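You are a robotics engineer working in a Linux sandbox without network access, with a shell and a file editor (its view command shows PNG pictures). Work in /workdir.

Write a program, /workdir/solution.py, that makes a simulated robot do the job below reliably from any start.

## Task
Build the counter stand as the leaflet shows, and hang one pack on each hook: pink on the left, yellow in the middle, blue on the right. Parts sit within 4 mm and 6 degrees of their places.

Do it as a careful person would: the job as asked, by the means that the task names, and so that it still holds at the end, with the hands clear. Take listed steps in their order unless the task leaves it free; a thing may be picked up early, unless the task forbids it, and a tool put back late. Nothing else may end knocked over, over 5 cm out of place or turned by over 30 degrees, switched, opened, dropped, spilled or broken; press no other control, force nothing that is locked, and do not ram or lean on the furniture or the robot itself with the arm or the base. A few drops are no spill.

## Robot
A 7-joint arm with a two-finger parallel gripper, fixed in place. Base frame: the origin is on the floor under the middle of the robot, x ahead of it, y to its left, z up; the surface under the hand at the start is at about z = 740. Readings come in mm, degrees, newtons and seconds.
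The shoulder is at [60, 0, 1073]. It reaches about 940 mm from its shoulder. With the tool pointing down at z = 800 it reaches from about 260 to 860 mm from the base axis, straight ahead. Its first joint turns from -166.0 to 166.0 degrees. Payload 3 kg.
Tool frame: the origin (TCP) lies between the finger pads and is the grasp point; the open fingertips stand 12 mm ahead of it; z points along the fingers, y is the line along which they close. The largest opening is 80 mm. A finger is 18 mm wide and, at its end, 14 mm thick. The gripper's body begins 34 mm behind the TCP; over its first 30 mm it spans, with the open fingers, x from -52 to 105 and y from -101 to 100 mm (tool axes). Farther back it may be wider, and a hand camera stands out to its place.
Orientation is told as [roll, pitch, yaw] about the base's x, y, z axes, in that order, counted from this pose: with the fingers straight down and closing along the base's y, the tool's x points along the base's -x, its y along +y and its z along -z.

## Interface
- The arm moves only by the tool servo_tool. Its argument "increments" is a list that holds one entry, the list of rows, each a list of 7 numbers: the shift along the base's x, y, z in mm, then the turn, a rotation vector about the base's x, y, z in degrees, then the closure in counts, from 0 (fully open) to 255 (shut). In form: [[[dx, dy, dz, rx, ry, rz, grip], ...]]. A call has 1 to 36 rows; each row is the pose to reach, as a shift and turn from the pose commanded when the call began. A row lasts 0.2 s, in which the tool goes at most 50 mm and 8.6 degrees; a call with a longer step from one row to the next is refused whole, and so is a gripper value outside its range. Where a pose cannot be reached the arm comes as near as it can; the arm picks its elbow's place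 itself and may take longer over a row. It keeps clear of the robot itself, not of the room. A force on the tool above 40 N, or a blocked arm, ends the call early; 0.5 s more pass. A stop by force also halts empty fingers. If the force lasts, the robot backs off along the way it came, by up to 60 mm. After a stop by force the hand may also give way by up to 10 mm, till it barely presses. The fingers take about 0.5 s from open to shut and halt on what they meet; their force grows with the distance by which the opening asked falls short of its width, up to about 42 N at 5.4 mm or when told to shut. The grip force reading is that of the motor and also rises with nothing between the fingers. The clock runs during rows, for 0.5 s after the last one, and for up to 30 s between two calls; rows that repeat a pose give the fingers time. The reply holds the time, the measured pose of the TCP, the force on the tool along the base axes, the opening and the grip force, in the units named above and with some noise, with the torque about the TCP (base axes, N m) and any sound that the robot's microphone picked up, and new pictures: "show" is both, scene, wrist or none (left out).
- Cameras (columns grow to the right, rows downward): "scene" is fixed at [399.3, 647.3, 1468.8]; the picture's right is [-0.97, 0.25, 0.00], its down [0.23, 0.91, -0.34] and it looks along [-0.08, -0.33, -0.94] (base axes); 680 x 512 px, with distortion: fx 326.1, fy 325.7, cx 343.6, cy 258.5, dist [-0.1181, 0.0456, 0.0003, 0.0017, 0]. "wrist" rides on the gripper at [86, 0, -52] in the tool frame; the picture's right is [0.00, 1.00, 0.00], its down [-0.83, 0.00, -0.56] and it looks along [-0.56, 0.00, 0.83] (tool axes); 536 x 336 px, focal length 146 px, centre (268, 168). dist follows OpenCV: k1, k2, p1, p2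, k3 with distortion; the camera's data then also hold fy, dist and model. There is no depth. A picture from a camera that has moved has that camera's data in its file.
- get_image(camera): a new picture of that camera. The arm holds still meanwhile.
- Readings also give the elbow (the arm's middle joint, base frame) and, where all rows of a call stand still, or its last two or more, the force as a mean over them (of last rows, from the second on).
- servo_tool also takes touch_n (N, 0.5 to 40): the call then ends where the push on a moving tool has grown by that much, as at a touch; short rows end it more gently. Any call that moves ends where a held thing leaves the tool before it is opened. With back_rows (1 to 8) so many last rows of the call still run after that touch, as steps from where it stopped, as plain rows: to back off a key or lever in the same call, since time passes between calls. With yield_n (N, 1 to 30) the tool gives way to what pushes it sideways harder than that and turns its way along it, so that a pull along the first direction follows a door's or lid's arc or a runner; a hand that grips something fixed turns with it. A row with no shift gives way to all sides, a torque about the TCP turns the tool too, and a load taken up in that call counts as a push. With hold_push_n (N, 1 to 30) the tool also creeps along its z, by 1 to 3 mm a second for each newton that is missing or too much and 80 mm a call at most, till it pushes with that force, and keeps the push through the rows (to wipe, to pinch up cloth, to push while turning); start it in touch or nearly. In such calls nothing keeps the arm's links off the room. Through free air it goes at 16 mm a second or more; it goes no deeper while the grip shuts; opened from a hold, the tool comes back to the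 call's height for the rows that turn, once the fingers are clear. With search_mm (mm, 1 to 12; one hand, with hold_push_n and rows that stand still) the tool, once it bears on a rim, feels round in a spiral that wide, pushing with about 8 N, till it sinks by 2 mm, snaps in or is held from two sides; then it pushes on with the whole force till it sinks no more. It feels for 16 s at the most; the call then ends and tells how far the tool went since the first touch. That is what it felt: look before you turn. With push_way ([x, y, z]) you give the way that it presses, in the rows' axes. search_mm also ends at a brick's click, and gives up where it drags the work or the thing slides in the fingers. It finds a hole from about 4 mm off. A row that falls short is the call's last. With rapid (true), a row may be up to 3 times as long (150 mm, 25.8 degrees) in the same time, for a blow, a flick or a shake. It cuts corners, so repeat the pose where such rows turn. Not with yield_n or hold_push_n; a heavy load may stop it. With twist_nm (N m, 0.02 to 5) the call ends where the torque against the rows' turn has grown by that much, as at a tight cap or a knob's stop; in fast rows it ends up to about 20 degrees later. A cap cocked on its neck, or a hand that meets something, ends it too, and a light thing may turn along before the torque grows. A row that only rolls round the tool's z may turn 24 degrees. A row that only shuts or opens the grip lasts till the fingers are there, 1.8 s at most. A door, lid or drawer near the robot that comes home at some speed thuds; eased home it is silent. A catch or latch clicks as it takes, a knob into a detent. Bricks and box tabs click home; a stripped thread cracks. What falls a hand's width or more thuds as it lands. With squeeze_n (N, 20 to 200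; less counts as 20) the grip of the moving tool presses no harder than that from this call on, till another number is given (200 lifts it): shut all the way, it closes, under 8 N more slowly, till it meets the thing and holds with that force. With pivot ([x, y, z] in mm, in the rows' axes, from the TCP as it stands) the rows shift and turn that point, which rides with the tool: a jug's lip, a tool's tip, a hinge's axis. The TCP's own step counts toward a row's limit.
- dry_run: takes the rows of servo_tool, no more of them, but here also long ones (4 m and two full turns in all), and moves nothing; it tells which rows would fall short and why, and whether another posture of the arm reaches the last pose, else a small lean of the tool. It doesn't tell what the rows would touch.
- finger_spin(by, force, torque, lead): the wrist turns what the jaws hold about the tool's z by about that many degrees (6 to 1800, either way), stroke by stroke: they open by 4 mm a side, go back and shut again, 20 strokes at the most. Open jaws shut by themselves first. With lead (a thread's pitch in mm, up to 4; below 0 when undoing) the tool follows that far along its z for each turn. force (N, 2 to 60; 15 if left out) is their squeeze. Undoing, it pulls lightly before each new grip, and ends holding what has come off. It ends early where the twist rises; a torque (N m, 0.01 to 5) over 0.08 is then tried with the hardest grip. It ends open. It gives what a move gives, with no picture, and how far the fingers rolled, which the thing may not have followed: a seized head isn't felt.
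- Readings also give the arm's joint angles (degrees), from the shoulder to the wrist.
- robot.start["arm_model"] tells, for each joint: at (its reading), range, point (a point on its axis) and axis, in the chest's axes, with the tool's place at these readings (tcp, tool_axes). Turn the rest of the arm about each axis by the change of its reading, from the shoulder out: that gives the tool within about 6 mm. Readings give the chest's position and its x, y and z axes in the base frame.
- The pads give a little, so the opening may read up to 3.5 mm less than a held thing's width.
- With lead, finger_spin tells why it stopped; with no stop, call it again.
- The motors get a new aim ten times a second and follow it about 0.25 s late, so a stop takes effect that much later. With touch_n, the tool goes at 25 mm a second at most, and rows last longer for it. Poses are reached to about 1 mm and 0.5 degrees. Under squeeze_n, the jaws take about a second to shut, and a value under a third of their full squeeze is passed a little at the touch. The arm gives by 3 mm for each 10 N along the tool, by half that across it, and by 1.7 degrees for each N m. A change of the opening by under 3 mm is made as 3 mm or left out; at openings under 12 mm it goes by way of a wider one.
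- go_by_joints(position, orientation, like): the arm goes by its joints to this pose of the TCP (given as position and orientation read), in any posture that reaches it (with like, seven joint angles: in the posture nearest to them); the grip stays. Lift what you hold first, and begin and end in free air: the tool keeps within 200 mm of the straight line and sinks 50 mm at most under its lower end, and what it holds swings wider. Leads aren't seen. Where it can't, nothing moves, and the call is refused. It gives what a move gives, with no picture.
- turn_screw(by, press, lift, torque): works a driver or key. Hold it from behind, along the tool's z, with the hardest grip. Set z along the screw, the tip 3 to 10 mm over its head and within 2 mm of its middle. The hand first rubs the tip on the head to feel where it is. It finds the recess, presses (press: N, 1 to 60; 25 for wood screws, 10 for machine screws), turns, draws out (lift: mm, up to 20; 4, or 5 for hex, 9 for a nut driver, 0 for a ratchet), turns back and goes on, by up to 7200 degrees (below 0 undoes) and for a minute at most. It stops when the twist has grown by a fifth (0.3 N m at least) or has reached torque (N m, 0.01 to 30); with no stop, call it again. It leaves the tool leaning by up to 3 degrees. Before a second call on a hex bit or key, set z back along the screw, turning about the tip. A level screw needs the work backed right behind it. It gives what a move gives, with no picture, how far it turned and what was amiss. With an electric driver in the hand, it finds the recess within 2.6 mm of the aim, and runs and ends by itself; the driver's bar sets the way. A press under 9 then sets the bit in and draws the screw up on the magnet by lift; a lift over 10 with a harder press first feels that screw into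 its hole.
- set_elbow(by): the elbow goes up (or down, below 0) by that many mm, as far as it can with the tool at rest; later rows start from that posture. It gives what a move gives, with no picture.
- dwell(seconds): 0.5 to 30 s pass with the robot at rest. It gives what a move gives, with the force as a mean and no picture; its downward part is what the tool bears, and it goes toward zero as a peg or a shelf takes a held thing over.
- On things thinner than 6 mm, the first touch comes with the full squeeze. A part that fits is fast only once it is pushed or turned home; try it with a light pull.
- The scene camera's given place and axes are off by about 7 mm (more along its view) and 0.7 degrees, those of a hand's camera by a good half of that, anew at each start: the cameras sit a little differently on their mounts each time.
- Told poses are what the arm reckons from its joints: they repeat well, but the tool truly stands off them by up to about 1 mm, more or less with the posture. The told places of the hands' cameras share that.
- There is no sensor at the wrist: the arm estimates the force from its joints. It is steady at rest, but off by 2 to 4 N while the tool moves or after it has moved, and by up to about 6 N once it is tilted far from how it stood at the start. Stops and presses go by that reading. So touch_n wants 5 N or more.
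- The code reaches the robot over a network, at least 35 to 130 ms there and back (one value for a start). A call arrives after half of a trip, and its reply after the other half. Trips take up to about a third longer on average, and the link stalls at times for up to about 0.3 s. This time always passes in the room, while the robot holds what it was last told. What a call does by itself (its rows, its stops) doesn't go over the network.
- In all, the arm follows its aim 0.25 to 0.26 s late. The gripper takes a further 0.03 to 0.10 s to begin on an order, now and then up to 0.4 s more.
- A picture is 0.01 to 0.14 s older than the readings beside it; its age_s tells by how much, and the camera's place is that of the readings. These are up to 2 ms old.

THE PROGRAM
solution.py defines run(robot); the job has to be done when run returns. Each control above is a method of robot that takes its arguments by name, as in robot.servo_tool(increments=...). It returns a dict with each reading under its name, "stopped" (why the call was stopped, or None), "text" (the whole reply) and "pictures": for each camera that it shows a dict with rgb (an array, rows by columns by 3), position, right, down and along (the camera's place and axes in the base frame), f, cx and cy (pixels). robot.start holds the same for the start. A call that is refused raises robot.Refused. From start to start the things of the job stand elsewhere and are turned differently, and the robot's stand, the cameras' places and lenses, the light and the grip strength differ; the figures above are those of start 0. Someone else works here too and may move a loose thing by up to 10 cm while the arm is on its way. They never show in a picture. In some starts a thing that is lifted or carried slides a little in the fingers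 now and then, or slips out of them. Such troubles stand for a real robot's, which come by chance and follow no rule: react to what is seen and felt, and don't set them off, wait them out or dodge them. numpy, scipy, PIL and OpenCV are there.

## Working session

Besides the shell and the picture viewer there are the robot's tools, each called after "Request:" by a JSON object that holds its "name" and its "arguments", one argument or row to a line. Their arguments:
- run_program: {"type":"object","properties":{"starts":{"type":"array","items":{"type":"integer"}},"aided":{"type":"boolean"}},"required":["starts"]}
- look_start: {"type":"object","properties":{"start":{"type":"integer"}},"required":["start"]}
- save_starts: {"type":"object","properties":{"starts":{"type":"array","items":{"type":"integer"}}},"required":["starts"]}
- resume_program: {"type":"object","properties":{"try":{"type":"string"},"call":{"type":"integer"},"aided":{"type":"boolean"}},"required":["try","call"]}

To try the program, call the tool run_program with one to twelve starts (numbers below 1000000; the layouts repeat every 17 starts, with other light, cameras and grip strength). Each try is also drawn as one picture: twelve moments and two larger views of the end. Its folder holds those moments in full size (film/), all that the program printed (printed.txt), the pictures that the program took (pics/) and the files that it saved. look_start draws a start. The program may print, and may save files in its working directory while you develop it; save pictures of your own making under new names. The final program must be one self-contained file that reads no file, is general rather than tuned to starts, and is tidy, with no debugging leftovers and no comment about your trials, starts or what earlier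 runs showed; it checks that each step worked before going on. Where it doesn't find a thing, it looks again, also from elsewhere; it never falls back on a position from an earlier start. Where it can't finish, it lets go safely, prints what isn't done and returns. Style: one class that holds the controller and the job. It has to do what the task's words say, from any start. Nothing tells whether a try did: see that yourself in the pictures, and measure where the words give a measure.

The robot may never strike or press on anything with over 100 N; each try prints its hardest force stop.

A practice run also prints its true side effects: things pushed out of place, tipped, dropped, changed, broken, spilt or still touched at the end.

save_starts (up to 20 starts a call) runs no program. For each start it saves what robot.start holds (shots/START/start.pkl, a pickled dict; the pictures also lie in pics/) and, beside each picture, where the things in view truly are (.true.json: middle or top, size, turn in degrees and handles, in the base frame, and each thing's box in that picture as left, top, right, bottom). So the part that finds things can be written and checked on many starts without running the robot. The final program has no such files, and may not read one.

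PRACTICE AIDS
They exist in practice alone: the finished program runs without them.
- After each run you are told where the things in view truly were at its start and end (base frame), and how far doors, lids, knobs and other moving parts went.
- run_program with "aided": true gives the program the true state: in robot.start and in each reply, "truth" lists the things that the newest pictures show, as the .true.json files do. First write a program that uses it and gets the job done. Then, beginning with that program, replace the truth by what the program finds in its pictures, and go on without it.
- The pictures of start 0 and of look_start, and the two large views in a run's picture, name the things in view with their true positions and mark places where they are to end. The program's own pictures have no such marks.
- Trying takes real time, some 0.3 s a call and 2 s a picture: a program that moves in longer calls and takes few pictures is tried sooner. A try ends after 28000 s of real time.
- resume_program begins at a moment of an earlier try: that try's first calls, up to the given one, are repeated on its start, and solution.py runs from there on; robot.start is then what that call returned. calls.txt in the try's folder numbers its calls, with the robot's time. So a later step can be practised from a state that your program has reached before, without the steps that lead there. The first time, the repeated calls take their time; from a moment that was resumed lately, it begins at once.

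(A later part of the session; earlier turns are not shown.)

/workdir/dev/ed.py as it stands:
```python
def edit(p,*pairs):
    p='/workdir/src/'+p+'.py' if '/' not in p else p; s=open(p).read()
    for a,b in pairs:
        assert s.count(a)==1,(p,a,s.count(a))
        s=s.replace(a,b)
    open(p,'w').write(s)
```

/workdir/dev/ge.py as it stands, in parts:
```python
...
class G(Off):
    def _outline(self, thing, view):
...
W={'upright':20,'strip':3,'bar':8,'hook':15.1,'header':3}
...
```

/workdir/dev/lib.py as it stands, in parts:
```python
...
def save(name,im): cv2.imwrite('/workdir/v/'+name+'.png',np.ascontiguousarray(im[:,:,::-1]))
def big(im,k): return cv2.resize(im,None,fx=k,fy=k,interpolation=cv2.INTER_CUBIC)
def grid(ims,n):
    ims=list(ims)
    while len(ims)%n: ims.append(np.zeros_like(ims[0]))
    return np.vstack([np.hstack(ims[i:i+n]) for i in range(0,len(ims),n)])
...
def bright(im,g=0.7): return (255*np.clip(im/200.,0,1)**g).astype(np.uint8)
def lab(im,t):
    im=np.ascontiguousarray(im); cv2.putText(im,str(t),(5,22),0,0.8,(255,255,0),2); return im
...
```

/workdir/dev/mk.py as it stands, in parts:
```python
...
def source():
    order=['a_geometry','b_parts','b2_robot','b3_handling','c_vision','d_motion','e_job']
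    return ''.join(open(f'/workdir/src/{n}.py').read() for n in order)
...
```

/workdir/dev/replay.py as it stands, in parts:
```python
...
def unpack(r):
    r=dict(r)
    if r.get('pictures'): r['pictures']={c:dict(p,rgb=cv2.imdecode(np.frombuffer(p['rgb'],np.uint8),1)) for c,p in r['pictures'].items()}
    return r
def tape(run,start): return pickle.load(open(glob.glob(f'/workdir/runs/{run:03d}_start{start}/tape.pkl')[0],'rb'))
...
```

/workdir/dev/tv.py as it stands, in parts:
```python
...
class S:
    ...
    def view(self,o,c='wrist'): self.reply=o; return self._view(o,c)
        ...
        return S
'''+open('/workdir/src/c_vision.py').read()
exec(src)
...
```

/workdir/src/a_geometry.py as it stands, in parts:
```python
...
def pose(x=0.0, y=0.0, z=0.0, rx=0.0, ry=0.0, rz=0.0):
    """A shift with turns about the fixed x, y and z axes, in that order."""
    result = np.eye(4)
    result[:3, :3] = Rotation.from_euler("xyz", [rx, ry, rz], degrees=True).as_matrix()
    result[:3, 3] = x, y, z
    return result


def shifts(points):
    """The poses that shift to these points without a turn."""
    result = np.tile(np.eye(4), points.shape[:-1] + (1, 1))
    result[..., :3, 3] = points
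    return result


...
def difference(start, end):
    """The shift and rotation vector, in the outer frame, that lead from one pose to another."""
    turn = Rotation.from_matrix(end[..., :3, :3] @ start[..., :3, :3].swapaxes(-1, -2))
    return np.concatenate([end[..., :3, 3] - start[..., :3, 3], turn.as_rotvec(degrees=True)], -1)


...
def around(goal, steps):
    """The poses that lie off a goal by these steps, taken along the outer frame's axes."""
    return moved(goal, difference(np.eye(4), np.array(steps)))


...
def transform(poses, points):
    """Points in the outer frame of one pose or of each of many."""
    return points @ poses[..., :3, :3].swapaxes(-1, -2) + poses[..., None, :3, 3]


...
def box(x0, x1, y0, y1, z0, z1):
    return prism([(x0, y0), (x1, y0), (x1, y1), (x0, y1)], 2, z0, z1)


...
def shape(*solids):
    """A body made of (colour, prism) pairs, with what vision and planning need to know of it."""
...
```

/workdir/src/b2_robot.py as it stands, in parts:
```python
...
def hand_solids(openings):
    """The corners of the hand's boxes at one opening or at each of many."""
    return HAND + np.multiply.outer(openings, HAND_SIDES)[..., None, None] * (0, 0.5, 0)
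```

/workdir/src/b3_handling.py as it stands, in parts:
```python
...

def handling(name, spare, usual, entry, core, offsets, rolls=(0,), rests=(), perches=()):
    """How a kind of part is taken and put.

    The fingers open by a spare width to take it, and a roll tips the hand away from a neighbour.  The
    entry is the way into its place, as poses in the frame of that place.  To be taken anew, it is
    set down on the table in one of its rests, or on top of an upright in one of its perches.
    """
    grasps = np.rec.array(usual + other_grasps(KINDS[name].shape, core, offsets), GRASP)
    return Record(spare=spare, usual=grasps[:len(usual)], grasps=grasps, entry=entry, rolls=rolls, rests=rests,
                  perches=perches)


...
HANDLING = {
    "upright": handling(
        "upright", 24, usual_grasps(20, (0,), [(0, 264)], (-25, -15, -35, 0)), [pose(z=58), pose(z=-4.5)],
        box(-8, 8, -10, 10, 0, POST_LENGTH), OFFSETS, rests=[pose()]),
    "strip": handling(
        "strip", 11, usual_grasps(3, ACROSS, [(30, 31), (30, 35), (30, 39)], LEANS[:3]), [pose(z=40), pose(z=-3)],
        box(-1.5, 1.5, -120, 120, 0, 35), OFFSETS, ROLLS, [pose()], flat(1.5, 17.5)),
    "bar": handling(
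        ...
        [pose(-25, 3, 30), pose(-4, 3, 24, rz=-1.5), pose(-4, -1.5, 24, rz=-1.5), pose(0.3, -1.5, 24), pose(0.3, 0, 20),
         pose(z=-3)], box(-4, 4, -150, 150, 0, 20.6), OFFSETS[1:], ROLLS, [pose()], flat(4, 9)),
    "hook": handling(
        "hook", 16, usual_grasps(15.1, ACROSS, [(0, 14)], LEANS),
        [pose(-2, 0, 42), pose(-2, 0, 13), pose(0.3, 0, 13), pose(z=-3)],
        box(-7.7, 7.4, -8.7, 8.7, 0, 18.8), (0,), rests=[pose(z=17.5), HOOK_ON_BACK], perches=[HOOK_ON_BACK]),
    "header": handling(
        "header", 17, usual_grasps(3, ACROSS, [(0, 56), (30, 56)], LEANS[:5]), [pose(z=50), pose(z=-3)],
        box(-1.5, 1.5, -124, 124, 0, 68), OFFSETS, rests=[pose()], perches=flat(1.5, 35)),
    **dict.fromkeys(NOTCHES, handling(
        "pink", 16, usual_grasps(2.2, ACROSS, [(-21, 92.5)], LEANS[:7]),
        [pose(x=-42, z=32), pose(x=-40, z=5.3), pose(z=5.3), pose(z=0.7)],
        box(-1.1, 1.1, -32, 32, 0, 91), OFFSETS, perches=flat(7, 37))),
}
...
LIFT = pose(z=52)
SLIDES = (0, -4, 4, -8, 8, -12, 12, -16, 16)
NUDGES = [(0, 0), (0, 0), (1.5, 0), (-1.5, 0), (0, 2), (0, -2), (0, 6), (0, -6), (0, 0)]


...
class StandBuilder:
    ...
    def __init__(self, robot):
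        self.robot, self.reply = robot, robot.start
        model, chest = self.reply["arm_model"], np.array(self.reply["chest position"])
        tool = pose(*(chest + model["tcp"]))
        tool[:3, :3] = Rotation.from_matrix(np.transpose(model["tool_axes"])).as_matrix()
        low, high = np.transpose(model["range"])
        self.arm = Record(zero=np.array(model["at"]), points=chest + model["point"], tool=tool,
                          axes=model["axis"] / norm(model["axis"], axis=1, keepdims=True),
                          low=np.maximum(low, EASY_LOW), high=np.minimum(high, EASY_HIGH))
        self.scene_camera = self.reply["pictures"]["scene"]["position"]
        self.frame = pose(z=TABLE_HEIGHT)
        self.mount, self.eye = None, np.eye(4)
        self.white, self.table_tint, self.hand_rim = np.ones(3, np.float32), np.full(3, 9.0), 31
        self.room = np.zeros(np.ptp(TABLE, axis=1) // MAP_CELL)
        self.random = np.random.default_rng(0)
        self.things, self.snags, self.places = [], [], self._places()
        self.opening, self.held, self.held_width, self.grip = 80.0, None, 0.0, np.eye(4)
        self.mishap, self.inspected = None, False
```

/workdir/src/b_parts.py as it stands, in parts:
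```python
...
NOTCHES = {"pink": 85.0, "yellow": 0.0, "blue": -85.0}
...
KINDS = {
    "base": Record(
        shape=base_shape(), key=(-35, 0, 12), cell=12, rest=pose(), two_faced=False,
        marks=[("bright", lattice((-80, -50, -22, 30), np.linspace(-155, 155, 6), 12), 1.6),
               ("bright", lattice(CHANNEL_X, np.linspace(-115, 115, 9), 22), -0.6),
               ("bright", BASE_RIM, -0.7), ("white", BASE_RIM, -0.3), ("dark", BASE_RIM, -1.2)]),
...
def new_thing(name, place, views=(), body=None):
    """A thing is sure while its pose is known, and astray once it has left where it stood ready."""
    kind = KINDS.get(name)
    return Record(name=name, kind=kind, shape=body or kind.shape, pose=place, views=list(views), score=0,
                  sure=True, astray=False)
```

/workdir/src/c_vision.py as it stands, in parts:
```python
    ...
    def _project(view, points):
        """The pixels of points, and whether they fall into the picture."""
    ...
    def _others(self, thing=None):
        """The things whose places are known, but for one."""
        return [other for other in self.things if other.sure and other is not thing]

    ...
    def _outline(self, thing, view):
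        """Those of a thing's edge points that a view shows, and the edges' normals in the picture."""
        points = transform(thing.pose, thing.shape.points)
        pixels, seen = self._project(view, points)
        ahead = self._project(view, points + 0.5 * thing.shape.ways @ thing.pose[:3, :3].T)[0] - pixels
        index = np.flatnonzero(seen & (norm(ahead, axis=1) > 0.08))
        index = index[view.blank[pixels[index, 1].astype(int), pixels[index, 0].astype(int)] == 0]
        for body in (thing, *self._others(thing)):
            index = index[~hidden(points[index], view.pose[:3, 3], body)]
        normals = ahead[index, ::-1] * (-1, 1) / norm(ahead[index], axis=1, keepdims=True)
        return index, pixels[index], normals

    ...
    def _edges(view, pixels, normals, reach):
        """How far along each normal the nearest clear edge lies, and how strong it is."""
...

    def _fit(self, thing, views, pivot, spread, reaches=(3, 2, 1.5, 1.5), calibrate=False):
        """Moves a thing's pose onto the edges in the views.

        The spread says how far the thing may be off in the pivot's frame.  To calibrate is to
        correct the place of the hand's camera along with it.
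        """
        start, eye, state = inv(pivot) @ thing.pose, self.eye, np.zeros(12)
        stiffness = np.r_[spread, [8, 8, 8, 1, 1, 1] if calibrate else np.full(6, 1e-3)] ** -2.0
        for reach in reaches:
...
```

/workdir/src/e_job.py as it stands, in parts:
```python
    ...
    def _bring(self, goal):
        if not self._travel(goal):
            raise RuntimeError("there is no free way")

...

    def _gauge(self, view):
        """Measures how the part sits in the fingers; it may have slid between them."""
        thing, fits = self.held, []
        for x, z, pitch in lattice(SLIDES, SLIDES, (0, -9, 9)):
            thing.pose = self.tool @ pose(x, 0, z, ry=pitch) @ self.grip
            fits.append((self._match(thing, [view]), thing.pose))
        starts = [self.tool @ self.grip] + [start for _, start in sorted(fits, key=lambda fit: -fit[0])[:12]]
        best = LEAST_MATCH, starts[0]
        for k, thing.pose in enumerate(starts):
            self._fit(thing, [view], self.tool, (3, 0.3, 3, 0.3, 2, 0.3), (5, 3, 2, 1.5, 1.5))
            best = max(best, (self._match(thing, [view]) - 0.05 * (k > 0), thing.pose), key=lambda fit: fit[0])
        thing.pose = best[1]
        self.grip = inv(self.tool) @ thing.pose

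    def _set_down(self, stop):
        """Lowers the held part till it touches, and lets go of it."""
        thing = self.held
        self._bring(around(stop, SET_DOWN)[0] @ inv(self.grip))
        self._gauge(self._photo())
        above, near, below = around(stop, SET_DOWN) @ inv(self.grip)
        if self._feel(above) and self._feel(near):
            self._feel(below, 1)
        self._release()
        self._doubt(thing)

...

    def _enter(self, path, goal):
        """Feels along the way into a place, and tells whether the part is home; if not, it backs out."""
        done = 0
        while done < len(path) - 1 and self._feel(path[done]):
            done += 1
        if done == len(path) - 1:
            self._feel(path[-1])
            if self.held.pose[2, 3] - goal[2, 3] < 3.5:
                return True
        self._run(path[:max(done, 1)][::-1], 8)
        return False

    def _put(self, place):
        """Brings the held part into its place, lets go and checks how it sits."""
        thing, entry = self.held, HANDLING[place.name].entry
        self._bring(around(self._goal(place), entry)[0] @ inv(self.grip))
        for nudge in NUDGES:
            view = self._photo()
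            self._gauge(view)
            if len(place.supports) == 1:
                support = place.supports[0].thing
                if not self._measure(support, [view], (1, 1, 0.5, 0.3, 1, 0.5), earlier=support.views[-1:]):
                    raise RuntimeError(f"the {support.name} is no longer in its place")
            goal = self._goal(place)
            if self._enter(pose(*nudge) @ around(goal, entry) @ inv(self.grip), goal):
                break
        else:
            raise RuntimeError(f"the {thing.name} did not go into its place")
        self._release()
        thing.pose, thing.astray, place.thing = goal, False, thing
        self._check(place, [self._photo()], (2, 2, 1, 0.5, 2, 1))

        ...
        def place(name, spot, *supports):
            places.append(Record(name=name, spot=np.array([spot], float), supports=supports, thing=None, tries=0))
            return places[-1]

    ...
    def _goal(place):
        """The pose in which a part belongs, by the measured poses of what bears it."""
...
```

View /workdir/v/g1.png

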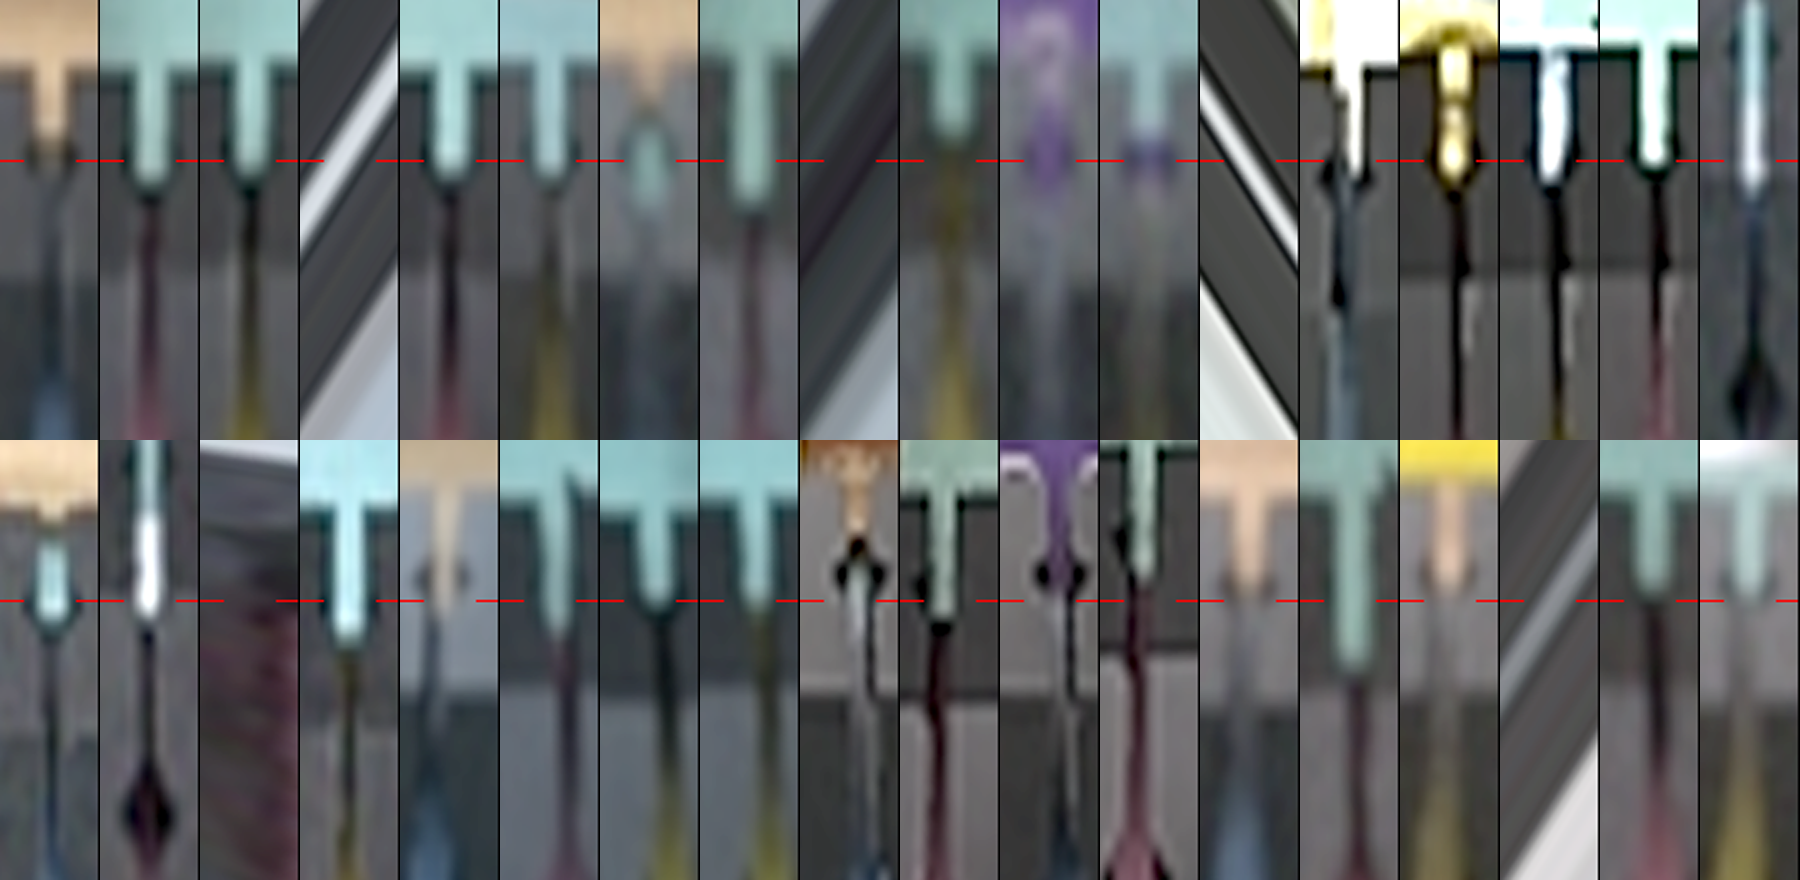

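```bash
cd /workdir/dev; ./py <<'E'
from ge import *
ds,C=pickle.load(open('/tmp/gc.pkl','rb'))
def score(d,c,p,sig,cap,clear,q):
    idx,flow,off,st=c; w=np.minimum(np.abs(flow),1.5)**p*np.where(KINDS[d['name']].shape.shades[idx]=='clear',clear,1)
    return (w*np.minimum(st/cap,1)**q*np.exp(-(off/sig)**2)).sum()/w.sum()
for a in ((2,1.3,40,1,.5),(2,1.3,40,.3,.5),(2,1.3,40,0,.5),(2,1.3,100,.3,1),(2,1.8,60,.3,1),(1,1.3,60,.3,1)):
    print(a); E=[];G0=[];G1=[]
    for d,c in zip(D,C):
        if d['name'] in NOTCHES and d['tool'][2,2]<-.8:
            s=np.array([score(d,x,*a) for x in c]); r=ds-(d['slide'] or 0); E.append(r[s.argmax()])
            G0.append(s[r>3.5].max()/s[np.abs(r)<=1.5].max()); G1.append(s[np.abs(r)<=2.5].max()/s[np.abs(r+6)<=1.5].max())
    print('  err',' '.join('%.0f'%e for e in E)); print('  false gain',np.sort(G0)[-5:],'true gain',np.sort(G1)[:8])
E
```

```text
(2, 1.3, 40, 1, 0.5)
  err -1 0 0 11 0 3 -1 -2 2 1 0 1 1 0 1 0 0 0 2 1 1 -0 -1 -1 1 -1 -3 -1 3 -3 -1 -1
  false gain [0.9 1.1 1.1 1.1 1.3] true gain [1.2 1.2 1.3 1.3 1.3 1.3 1.4 1.4]
(2, 1.3, 40, 0.3, 0.5)
  err -1 1 1 0 0 3 2 -2 2 1 -3 1 1 0 1 0 0 0 2 1 1 -0 -1 -1 1 -1 3 1 3 -1 -1 -1
  false gain [0.8 0.8 0.9 0.9 1.1] true gain [1.2 1.3 1.3 1.3 1.4 1.5 1.5 1.6]
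(2, 1.3, 40, 0, 0.5)
  err -1 1 1 0 0 2 2 -2 2 1 -3 1 6 0 1 1 -4 0 2 1 1 -0 -0 -1 1 -1 3 1 3 -1 -1 -1
  false gain [0.9 0.9 0.9 1.1 1.4] true gain [1.1 1.2 1.2 1.2 1.2 1.4 1.5 1.5]
(2, 1.3, 100, 0.3, 1)
  err -1 1 1 0 0 3 2 -2 -7 -1 0 1 1 0 1 1 0 0 2 1 1 -0 -1 -3 1 -1 2 -1 3 -1 -1 -1
  false gain [0.7 0.8 0.8 0.8 1.1] true gain [1.  1.1 1.3 1.4 1.7 1.7 1.7 1.9]
(2, 1.8, 60, 0.3, 1)
  err -1 1 1 1 0 3 2 -2 -7 -1 0 1 1 0 1 1 0 0 2 1 1 -0 -1 -1 1 -1 2 -1 3 -1 -1 -1
  false gain [0.8 0.8 0.9 0.9 1.2] true gain [0.9 1.2 1.4 1.4 1.4 1.5 1.6 1.6]
(1, 1.3, 60, 0.3, 1)
  err -1 1 1 1 0 3 2 -2 2 -1 0 1 1 0 1 1 0 0 2 1 1 -0 -1 -1 1 -1 2 -1 3 -1 -1 -1
  false gain [0.8 0.8 0.9 0.9 1. ] true gain [1.1 1.2 1.2 1.2 1.2 1.3 1.3 1.3]
```

```bash
cd /workdir/dev; ./py <<'E'
from ed import edit
edit('c_vision',
('''        index = index[view.blank[pixels[index, 1].astype(int), pixels[index, 0].astype(int)] == 0]
        for body in (thing, *self._others(thing)):
''','''        if thing is not self.held:
            index = index[view.blank[pixels[index, 1].astype(int), pixels[index, 0].astype(int)] == 0]
        for body in (thing, *([self.hand] if thing is self.held else self._others(thing))):
'''),
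('''    def _fit(self, thing, views, pivot''','''    def _agreement(self, thing, view, way):
        """How clearly a view shows those of a thing's edges that tell how far it lies along a way."""
        index, pixels, normals = self._outline(thing, view)
        if not len(index):
            return 0
        flow = self._project(view, transform(thing.pose, thing.shape.points[index]) + way)[0] - pixels
        weights = np.minimum(np.abs((flow * normals).sum(1)), 1.5)
        weights[thing.shape.shades[index] == "clear"] *= 0.3
        offsets, strengths = self._edges(view, pixels, normals, 2.5)
        return np.average(np.minimum(strengths / 60, 1) * np.exp(-(offsets / 1.3) ** 2), weights=weights + 1e-9)

    def _fit(self, thing, views, pivot'''))
s=open('/workdir/src/e_job.py').read()
a=s.index('    def _gauge('); b=s.index('    def _set_down(')
edit('e_job',(s[a:b],'''    def _gauge(self, view):
        """Measures how the part sits in the fingers; it may have slid down between them."""
        thing, tool = self.held, self.tool
        self.hand = Record(pose=tool, shape=shape(*[("clear", s) for s in hand_solids(self.held_width + 0.2)[:7]]))
        self._fit(thing, [view], tool, (0.01, 0.5, 0.01, 0.5, 0.01, 0.5), (3, 2, 1.5))
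        way = tool[:3, :3] @ (-tool[2, 0], 0, 0.1 - tool[2, 2])
        way /= norm(way)
        starts, merits = shifts(np.outer(SLIDES, way)) @ thing.pose, []
        for thing.pose in starts:
            merits.append(self._agreement(thing, view, way))
        thing.pose = starts[np.argmax(merits * np.where(SLIDES < 2, 1, 0.9))]
        self._fit(thing, [view], tool, (1.5, 0.3, 0.7, 0.3, 1.5, 0.3))
        self.grip = inv(tool) @ thing.pose

'''),
('''    def _enter(self, path, goal):
        """Feels along the way into a place, and tells whether the part is home; if not, it backs out."""''',
'''    def _enter(self, path, height):
        """Feels along the way into a place, and tells whether the part got below a height; if not, it backs out."""'''),
('''            if self.held.pose[2, 3] - goal[2, 3] < 3.5:''','''            if self.held.pose[2, 3] < height:'''),
('''        thing, entry = self.held, HANDLING[place.name].entry
        self._bring(around(self._goal(place), entry)[0] @ inv(self.grip))
        for nudge in NUDGES:''','''        thing, way = self.held, HANDLING[place.name]
        self._bring(around(self._goal(place), way.entry)[0] @ inv(self.grip))
        for *nudge, slack in way.tries:'''),
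('''            if self._enter(pose(*nudge) @ around(goal, entry) @ inv(self.grip), goal):''',
'''            if self._enter(pose(*nudge) @ around(goal, way.entry) @ inv(self.grip), goal[2, 3] + slack):'''))
edit('b3_handling',
('''def handling(name, spare, usual, entry, core, offsets, rolls=(0,), rests=(), perches=()):''',
'''def slot_tries(slack, last_slack):
    """Shifts with which a part is tried in a slot, each with how far short of its place it may seem to stop."""
    nudges = [(0, 0), (0, 0), (1.5, 0), (-1.5, 0), (0, 2), (0, -2), (0, 6), (0, -6)]
    return [(x, y, 0, slack) for x, y in nudges] + [(0, 0, 0, last_slack)]


def handling(name, spare, usual, entry, tries, core, offsets, rolls=(0,), rests=(), perches=()):'''),
('''entry=entry, rolls=rolls, rests=rests,
                  perches=perches)''','''entry=entry, tries=tries, rolls=rolls,
                  rests=rests, perches=perches)'''),
('''[pose(z=58), pose(z=-4.5)],
        box(-8''','''[pose(z=58), pose(z=-4.5)],
        slot_tries(5, 12), box(-8'''),
('''[pose(z=40), pose(z=-3)],
        box(''','''[pose(z=40), pose(z=-3)],
        slot_tries(5, 16), box('''),
('''         pose(z=-3)], box(-4, 4''','''         pose(z=-3)], slot_tries(3.5, 8), box(-4, 4'''),
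('''pose(0.3, 0, 13), pose(z=-3)],
''','''pose(0.3, 0, 13), pose(z=-3)], slot_tries(3.5, 4.5),
'''),
('''[pose(z=50), pose(z=-3)],
        box(''','''[pose(z=50), pose(z=-4)],
        slot_tries(13, 17), box('''),
('''        "pink", 16, usual''','''        "pink", 11, usual'''),
('''[pose(x=-42, z=32), pose(x=-40, z=5.3), pose(z=5.3), pose(z=0.7)],
''','''[pose(x=-42, z=32), pose(x=-40, z=6), pose(z=6), pose(z=0.7)],
        [(0, y, z, 15) for y, z in ((0, 0), (0, 4), (0, -4), (0, 8), (5, 1), (-5, 1))],
'''),
('''SLIDES = (0, -4, 4, -8, 8, -12, 12, -16, 16)
NUDGES = [(0, 0), (0, 0), (1.5, 0), (-1.5, 0), (0, 2), (0, -2), (0, 6), (0, -6), (0, 0)]
''','''SLIDES = np.arange(-1.0, 20)
'''),
('''self.held_width, self.grip = 80.0, None, 0.0, np.eye(4)
''','''self.held_width, self.grip = 80.0, None, 0.0, np.eye(4)
        self.hand = None
'''))
E
./py <<'E'
from off import *
D=pickle.load(open('/tmp/gd.pkl','rb')); W={'upright':20,'strip':3,'bar':8,'hook':15.1,'header':3}
class G(Off):
    tool=None
b=G(tape(14,1)); R={}
for d in D:
    if d['tool'][2,2]>-.7: continue
    for fake in (0,7):
        th=new_thing(d['name'],pose(z=fake)@d['tool']@d['grip']); b.things=[th]; b.held=th; b.tool=d['tool']; b.held_width=W.get(d['name'],2.2)
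        b._gauge(d['view']); e=difference(pose(z=-(d['slide'] or 0))@d['tool']@d['grip'],th.pose); m=th.pose@pose(z=78 if d['name'] in NOTCHES else 0); m0=pose(z=-(d['slide'] or 0))@d['tool']@d['grip']@pose(z=78 if d['name'] in NOTCHES else 0)
        R.setdefault(('pack' if d['name'] in NOTCHES else d['name'],fake),[]).append((m-m0)[:3,3])
for k,v in R.items():
    v=np.array(v); print(k,'xy max',np.abs(v[:,:2]).max(0),'z',' '.join('%.0f'%e for e in v[:,2]))
E
```

```text
('upright', 0) xy max [0.6 1. ] z 1 -0 1 1 1 1 -1 -1 1 -0 1 0 1 -1
('upright', 7) xy max [0.6 1. ] z 1 -0 1 1 1 1 -1 -1 1 -0 -0 0 1 -1
('strip', 0) xy max [0.5 0.5] z 1 1 1 -1 -0 -0
('strip', 7) xy max [0.5 0.5] z 8 6 8 -2 7 6
('bar', 0) xy max [0.4 0.7] z 1 1 0 2 -0 0 0 0 -0 1 -0 0 0 0
('bar', 7) xy max [0.3 0.7] z 1 1 0 2 -0 0 0 0 -0 1 -0 0 0 0
('hook', 0) xy max [0.6 1. ] z 0 1 0 1 2 1 1 1 1 1 2 -0 1 1 1 1 -0 1 0 1 -1 1 -0 1 0 1 0 1 1 -0 1 0 1 -0 1 1 1 2 1 -0
('hook', 7) xy max [0.6 1.1] z 1 1 0 1 2 1 1 1 1 1 2 -0 0 1 1 2 -0 2 0 1 -0 1 -1 1 0 1 0 1 1 -0 1 0 1 0 1 1 1 2 2 0
('pack', 0) xy max [0.5 0.8] z 1 -1 0 -0 -0 -2 -1 2 -1 1 -0 -1 -0 -0 -1 -0 -1 -0 -2 -1 -1 0 0 1 -0 1 2 1 -3 1 0 1
('pack', 7) xy max [0.7 1. ] z 1 -1 0 -0 -0 -2 -1 2 8 1 4 -1 -0 -0 -1 -0 -1 -0 -2 -1 -0 0 0 1 -0 1 -3 1 -3 6 1 1
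('header', 0) xy max [0.5 0.6] z 1 -1 1 1 0 1
('header', 7) xy max [0.4 0.8] z 7 7 7 6 6 8
```

```bash
cd /workdir; L=runs/014_start14/log.txt; grep -n "strip\|header\|bar " $L | head -12 | cut -c1-170; n=$(grep -n "TAKE strip" $L | head -1 | cut -d: -f1); sed -n "$n,$((n+9))p" $L | cut -c1-250; grep -A6 "TAKE strip" $L | grep -E "TAKE|feel" | cut -c1-200 | head -24
```

```text
29:    header 0.60 [-75.6 386.5   5.3   0.    3.3 -90. ] 
30:    strip 0.39 [-141.9  354.4    4.6    1.2   -6.3  -95. ] UNSURE
31:    bar 0.82 [-63.1 304.7   7.4  -0.    0.2 -88.5] 
32:    bar 0.73 [-197.7   29.9    0.1    0.     0.2   23.2] 
47:LOCATE strip from call 27
55:    search strip 3 0.53 [-128, 345, 7, 1, -45, -91]  0.26 [25, 391, 113, -96, -24, -63] 
66:    search strip 4 0.79 [-62, 344, 7, 0, 48, 90] | truth-est [  0.1 -52.   -0.2] tilt 0 0.22 [-88, 319, 84, -58, -40, 88] 
67:FOUND strip 0.79 [-61.9 343.7   6.9  -0.2  47.7  89.8]
106:TAKE header [-75.6 386.5   5.3   0.    3.3 -90. ] tool [-75.6 383.3  61.2   3.3  12.    0.7] w 3.0 roll 0 cost 6.4  
110:    fit header 0.46 [-75.9 385.9   5.4   0.    3.1 -90. ] moved [-0.3 -0.6  0.1 -0.1 -0.  -0. ] 
115:SETDOWN header [-240. -140.    0.    0.    0.  180.]
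119:    gauge header 0.68 slide [-16.1  -0.  -15.9] [-0.1 -8.9 -0.1]  SLID
TAKE strip [-61.9 343.7   6.9  -0.2  47.7  89.8] tool [-31.9 372.5  33.2  47.7   0.1 179.9] w 3.0 roll 17 cost 15.0  astray
  #102 227s move [-164.7  278.   192.4   24.8    5.1  136.1] F [0.6, -1.9, 0.9] op 16.7 q3 12 q4 124 q6 70
  #103 231s move [-32.1 398.6  77.7  30.9   0.1 179.6] F [0.8, -1.5, 2.1] op 16.7 q3 13 q4 81 q6 76
  #104 photo
    fit strip 0.59 [-61.8 343.6   7.1  -0.3  48.4  89.7] moved [ 0.1 -0.1  0.2 -0.7 -0.  -0. ] | truth-est [  0.  -52.   -0.2] tilt 0
  #105 232s feel [ -32.   394.    67.1   31.3    0.3 -179.8] F [2.3, -1.5, 1.9] op 16.7 q3 13 q4 82 q6 75
  #106 236s feel [ -31.6  374.4   36.8   31.3    0.3 -179.9] F [1.3, -2.9, 4.9] op 16.7 q3 12 q4 85 q6 71 stopped in row 15: the force on the tool changed by as much as was asked; the commanded pose now lies on the row's line, as far along as the too
  #107 239s feel [ -32.2  401.7   80.4   31.3    0.3 -179.8] F [0.1, -3.1, 1.6] op 16.7 q3 13 q4 80 q6 77
DOUBT strip [-61.8 343.6   7.1  -0.3  48.4  89.7]
MISHAP the fingers met something on their way to the strip
TAKE strip [-61.9 343.7   6.9  -0.2  47.7  89.8] tool [-31.9 372.5  33.2  47.7   0.1 179.9] w 3.0 roll 17 cost 15.0  astray
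  #105 232s feel [ -32.   394.    67.1   31.3    0.3 -179.8] F [2.3, -1.5, 1.9] op 16.7 q3 13 q4 82 q6 75
  #106 236s feel [ -31.6  374.4   36.8   31.3    0.3 -179.9] F [1.3, -2.9, 4.9] op 16.7 q3 12 q4 85 q6 71 stopped in row 15: the force on the tool changed by as much as was asked; the commanded pose n
TAKE strip [-61.4 377.1  20.1 179.9  71.   89.9] tool [-61.3 355.7  28.5  19.   -0.    0.1] w 34.99999999999997 roll 0 cost 16.0 sink astray
  #172 387s feel [-60.6 341.8  66.6  19.2  -0.1   0.1] F [-0.7, 0.5, 0.2] op 45.6 q3 -3 q4 121 q6 24
  #173 390s feel [-61.  355.4  30.8  18.7  -0.2  -0.1] F [-0.4, -2.4, 6.9] op 45.6 q3 -2 q4 118 q6 22
  #174 392s feel [-60.9 355.4  30.7  18.4  -0.1  -0.2] F [-0.8, -1.1, 1.2] op 45.6 q3 -3 q4 118 q6 22 stopped in row 5: the force on the tool changed by as much as was asked; the commanded pose now li
TAKE strip [-60.9 376.9  19.9 179.9 -70.8 -89.9] tool [ -60.9  355.5   28.3  -19.2   -0.  -180. ] w 35.00000000000003 roll 0 cost 17.4 sink astray
  #211 458s feel [ -60.6  342.1   66.1  -19.3    0.3 -179.9] F [0.8, 1.0, -0.1] op 46.2 q3 25 q4 124 q6 16
  #212 462s feel [ -60.4  354.9   31.2  -19.    -0.1 -179.9] F [-0.8, 1.2, -0.3] op 46.2 q3 22 q4 121 q6 14 stopped in row 15: the force on the tool changed by as much as was asked; the commanded pose
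TAKE strip [-61.1 343.8   8.2  -0.  -70.9 -89.9] tool [-36.1 355.5  28.   19.1   0.    0.1] w 35.00000000000003 roll 0 cost 18.3 sink astray
  #246 532s feel [-36.  342.3  65.8  19.1   0.2  -0. ] F [-0.3, 1.9, -0.8] op 46.2 q3 -7 q4 116 q6 28
  #247 535s feel [-36.1 354.5  31.1  19.1   0.2  -0. ] F [-1.5, 1.1, 1.1] op 46.2 q3 -4 q4 113 q6 25 stopped in row 15: the force on the tool changed by as much as was asked; the commanded pose now li
TAKE strip [-60.9 377.1  19.6 179.7 -70.9 -89.6] tool [-105.9  355.6   28.1   19.1    0.1    0.1] w 34.99999999999997 roll 0 cost 18.4 sink astray
  #282 602s feel [-107.3  342.4   65.1   19.3   -0.1   -0. ] F [-0.9, 1.3, 0.5] op 46.2 q3 8 q4 130 q6 17
  #283 605s feel [-106.2  355.4   31.2   18.9    0.3   -0. ] F [-1.9, 1.4, 2.3] op 46.2 q3 10 q4 126 q6 14 stopped in row 15: the force on the tool changed by as much as was asked; the commanded pose 
TAKE strip [-60.9 377.1  19.8 179.8 -70.6 -89.8] tool [ -85.9  355.6   28.2  -19.4   -0.1 -180. ] w 35.00000000000003 roll 0 cost 19.3 sink astray
  #316 667s feel [ -85.6  342.5   66.3  -19.4    0.  -179.7] F [0.2, 1.1, -1.3] op 46.2 q3 17 q4 127 q6 16
  #317 671s feel [-85.6 355.4  31.2 -19.1  -0.3 180. ] F [0.3, 1.3, -1.0] op 46.2 q3 17 q4 124 q6 13 stopped in row 15: the force on the tool changed by as much as was asked; the commanded pose now li
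TAKE strip [-61.2 344.    8.2  -0.  -70.9 -90. ] tool [ -1.2 355.7  28.1  19.1   0.    0. ] w 35.00000000000003 roll 0 cost 19.2 sink astray
  #351 742s feel [ -0.9 342.8  65.8  19.1   0.2  -0. ] F [-1.5, 0.4, -0.2] op 46.2 q3 -2 q4 110 q6 29
  #352 746s feel [ -1.4 354.4  31.4  19.3  -0.1  -0. ] F [-1.1, -0.9, 0.4] op 46.2 q3 -0 q4 108 q6 26 stopped in row 15: the force on the tool changed by as much as was asked; the commanded pose now l
TAKE strip [ -61.   377.1   19.6 -179.9  -70.8  -90. ] tool [ -35.9  355.6   28.   -19.2    0.  -179.9] w 35.00000000000003 roll 0 cost 19.5 sink astray
  #387 809s feel [-35.9 341.9  65.6 -18.9  -0.1 179.8] F [-1.1, 0.2, 1.7] op 46.2 q3 12 q4 118 q6 22
```

```bash
cd /workdir/dev; ./py <<'E'
from off import *
from lib import *
t=tape(14,14); L=open('/workdir/runs/014_start14/log.txt').read().split('\n')
print('\n'.join(l[:120] for l in L[46:66] if 'photo' in l))
ph=[n for n,c in enumerate(t) if c[0]=='get_image' and 27<n<48]
def im(n,x0=100,x1=436,y0=60,y1=300,k=2.2): return lab(big(bright(unpack(t[n][2])['pictures']['wrist']['rgb'][::-1,::-1][y0:y1,x0:x1]),k),n)
print(ph); save('g1',grid([im(n) for n in ph[-4:]+[104,171]],3))
E
sed -n 106,126p ../runs/014_start14/log.txt | cut -c1-150;  grep -E "FOUND header" ../runs/014_start14/log.txt | head -2
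```

```text
  #29 photo
  #31 photo
  #33 photo
  #35 photo
  #37 photo
  #40 photo
  #43 photo
[29, 31, 33, 35, 37, 40, 43, 46]
TAKE header [-75.6 386.5   5.3   0.    3.3 -90. ] tool [-75.6 383.3  61.2   3.3  12.    0.7] w 3.0 roll 0 cost 6.4  
  #72 158s move [-64.2 380.6 111.6   3.2  12.2   0.7] F [-1.0, 0.0, 0.1] op 20.1 q3 22 q4 107 q6 50
  #73 160s set_elbow [-64.2 380.7 112.    3.3  12.2   0.7] F [0.1, -0.8, 1.0] op 20.1 q3 3 q4 106 q6 51 out of reach, approached as far as the arm can
  #74 photo
    fit header 0.46 [-75.9 385.9   5.4   0.    3.1 -90. ] moved [-0.3 -0.6  0.1 -0.1 -0.  -0. ] 
  #75 161s feel [-68.2 380.8 100.    3.2  12.2   0.7] F [-0.8, -1.3, 2.3] op 20.1 q3 4 q4 107 q6 49
  #76 165s feel [-75.6 382.6  61.5   3.5  11.8   0.7] F [-1.4, -2.8, 0.2] op 20.1 q3 2 q4 108 q6 44
  #77 166s move [-75.5 383.1  61.6   3.   11.8   0.6] F [-1.3, -0.8, 0.2] op 2.7 q3 2 q4 108 q6 44
  #78 169s feel [-75.7 382.1 113.5   3.3  11.8   0.7] F [0.1, -1.3, 0.2] op 2.7 q3 2 q4 109 q6 49
SETDOWN header [-240. -140.    0.    0.    0.  180.]
  #79 179s move [-215.3 -139.5  188.2   -0.3   11.8  -90. ] F [-1.2, -0.6, -0.3] op 2.7 q3 -28 q4 158 q6 43
  #80 180s move [-240.  -140.8   96.8    0.2   12.   -89.8] F [0.9, 1.2, 0.4] op 2.7 q3 -32 q4 162 q6 26
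  #81 photo
    gauge header 0.68 slide [-16.1  -0.  -15.9] [-0.1 -8.9 -0.1]  SLID
  #82 183s feel [-239.6 -119.6   87.     0.    20.7  -90.1] F [-0.2, -0.4, 0.0] op 2.7 q3 -31 q4 159 q6 34
  #83 185s feel [-239.6 -119.7   54.2    0.    20.3  -90.1] F [-0.7, 2.2, 2.3] op 2.7 q3 -27 q4 157 q6 32
  #84 186s feel [-239.7 -119.8   53.3    0.    20.3  -90.1] F [-0.8, 0.9, 1.1] op 2.7 q3 -27 q4 157 q6 32 stopped in row 3: the force on the tool chan
  #85 188s move [-239.6 -119.9   53.2   -0.3   20.7  -90.2] F [-1.2, 0.5, 0.3] op 19.7 q3 -27 q4 157 q6 32
  #86 190s feel [-240.  -138.   101.3   -0.3   20.7  -90.2] F [0.4, 1.4, 0.5] op 19.7 q3 -32 q4 158 q6 37
DOUBT header [-239.7 -140.5    6.3    0.4    0.1  180. ]
LOCATE header from call 87
FOUND header 0.60 [-240.2 -118.9   -2.4    0.1   -0.3  180. ]
FOUND header 0.65 [-239.7 -121.    -2.4    0.     0.2  179.9]
```

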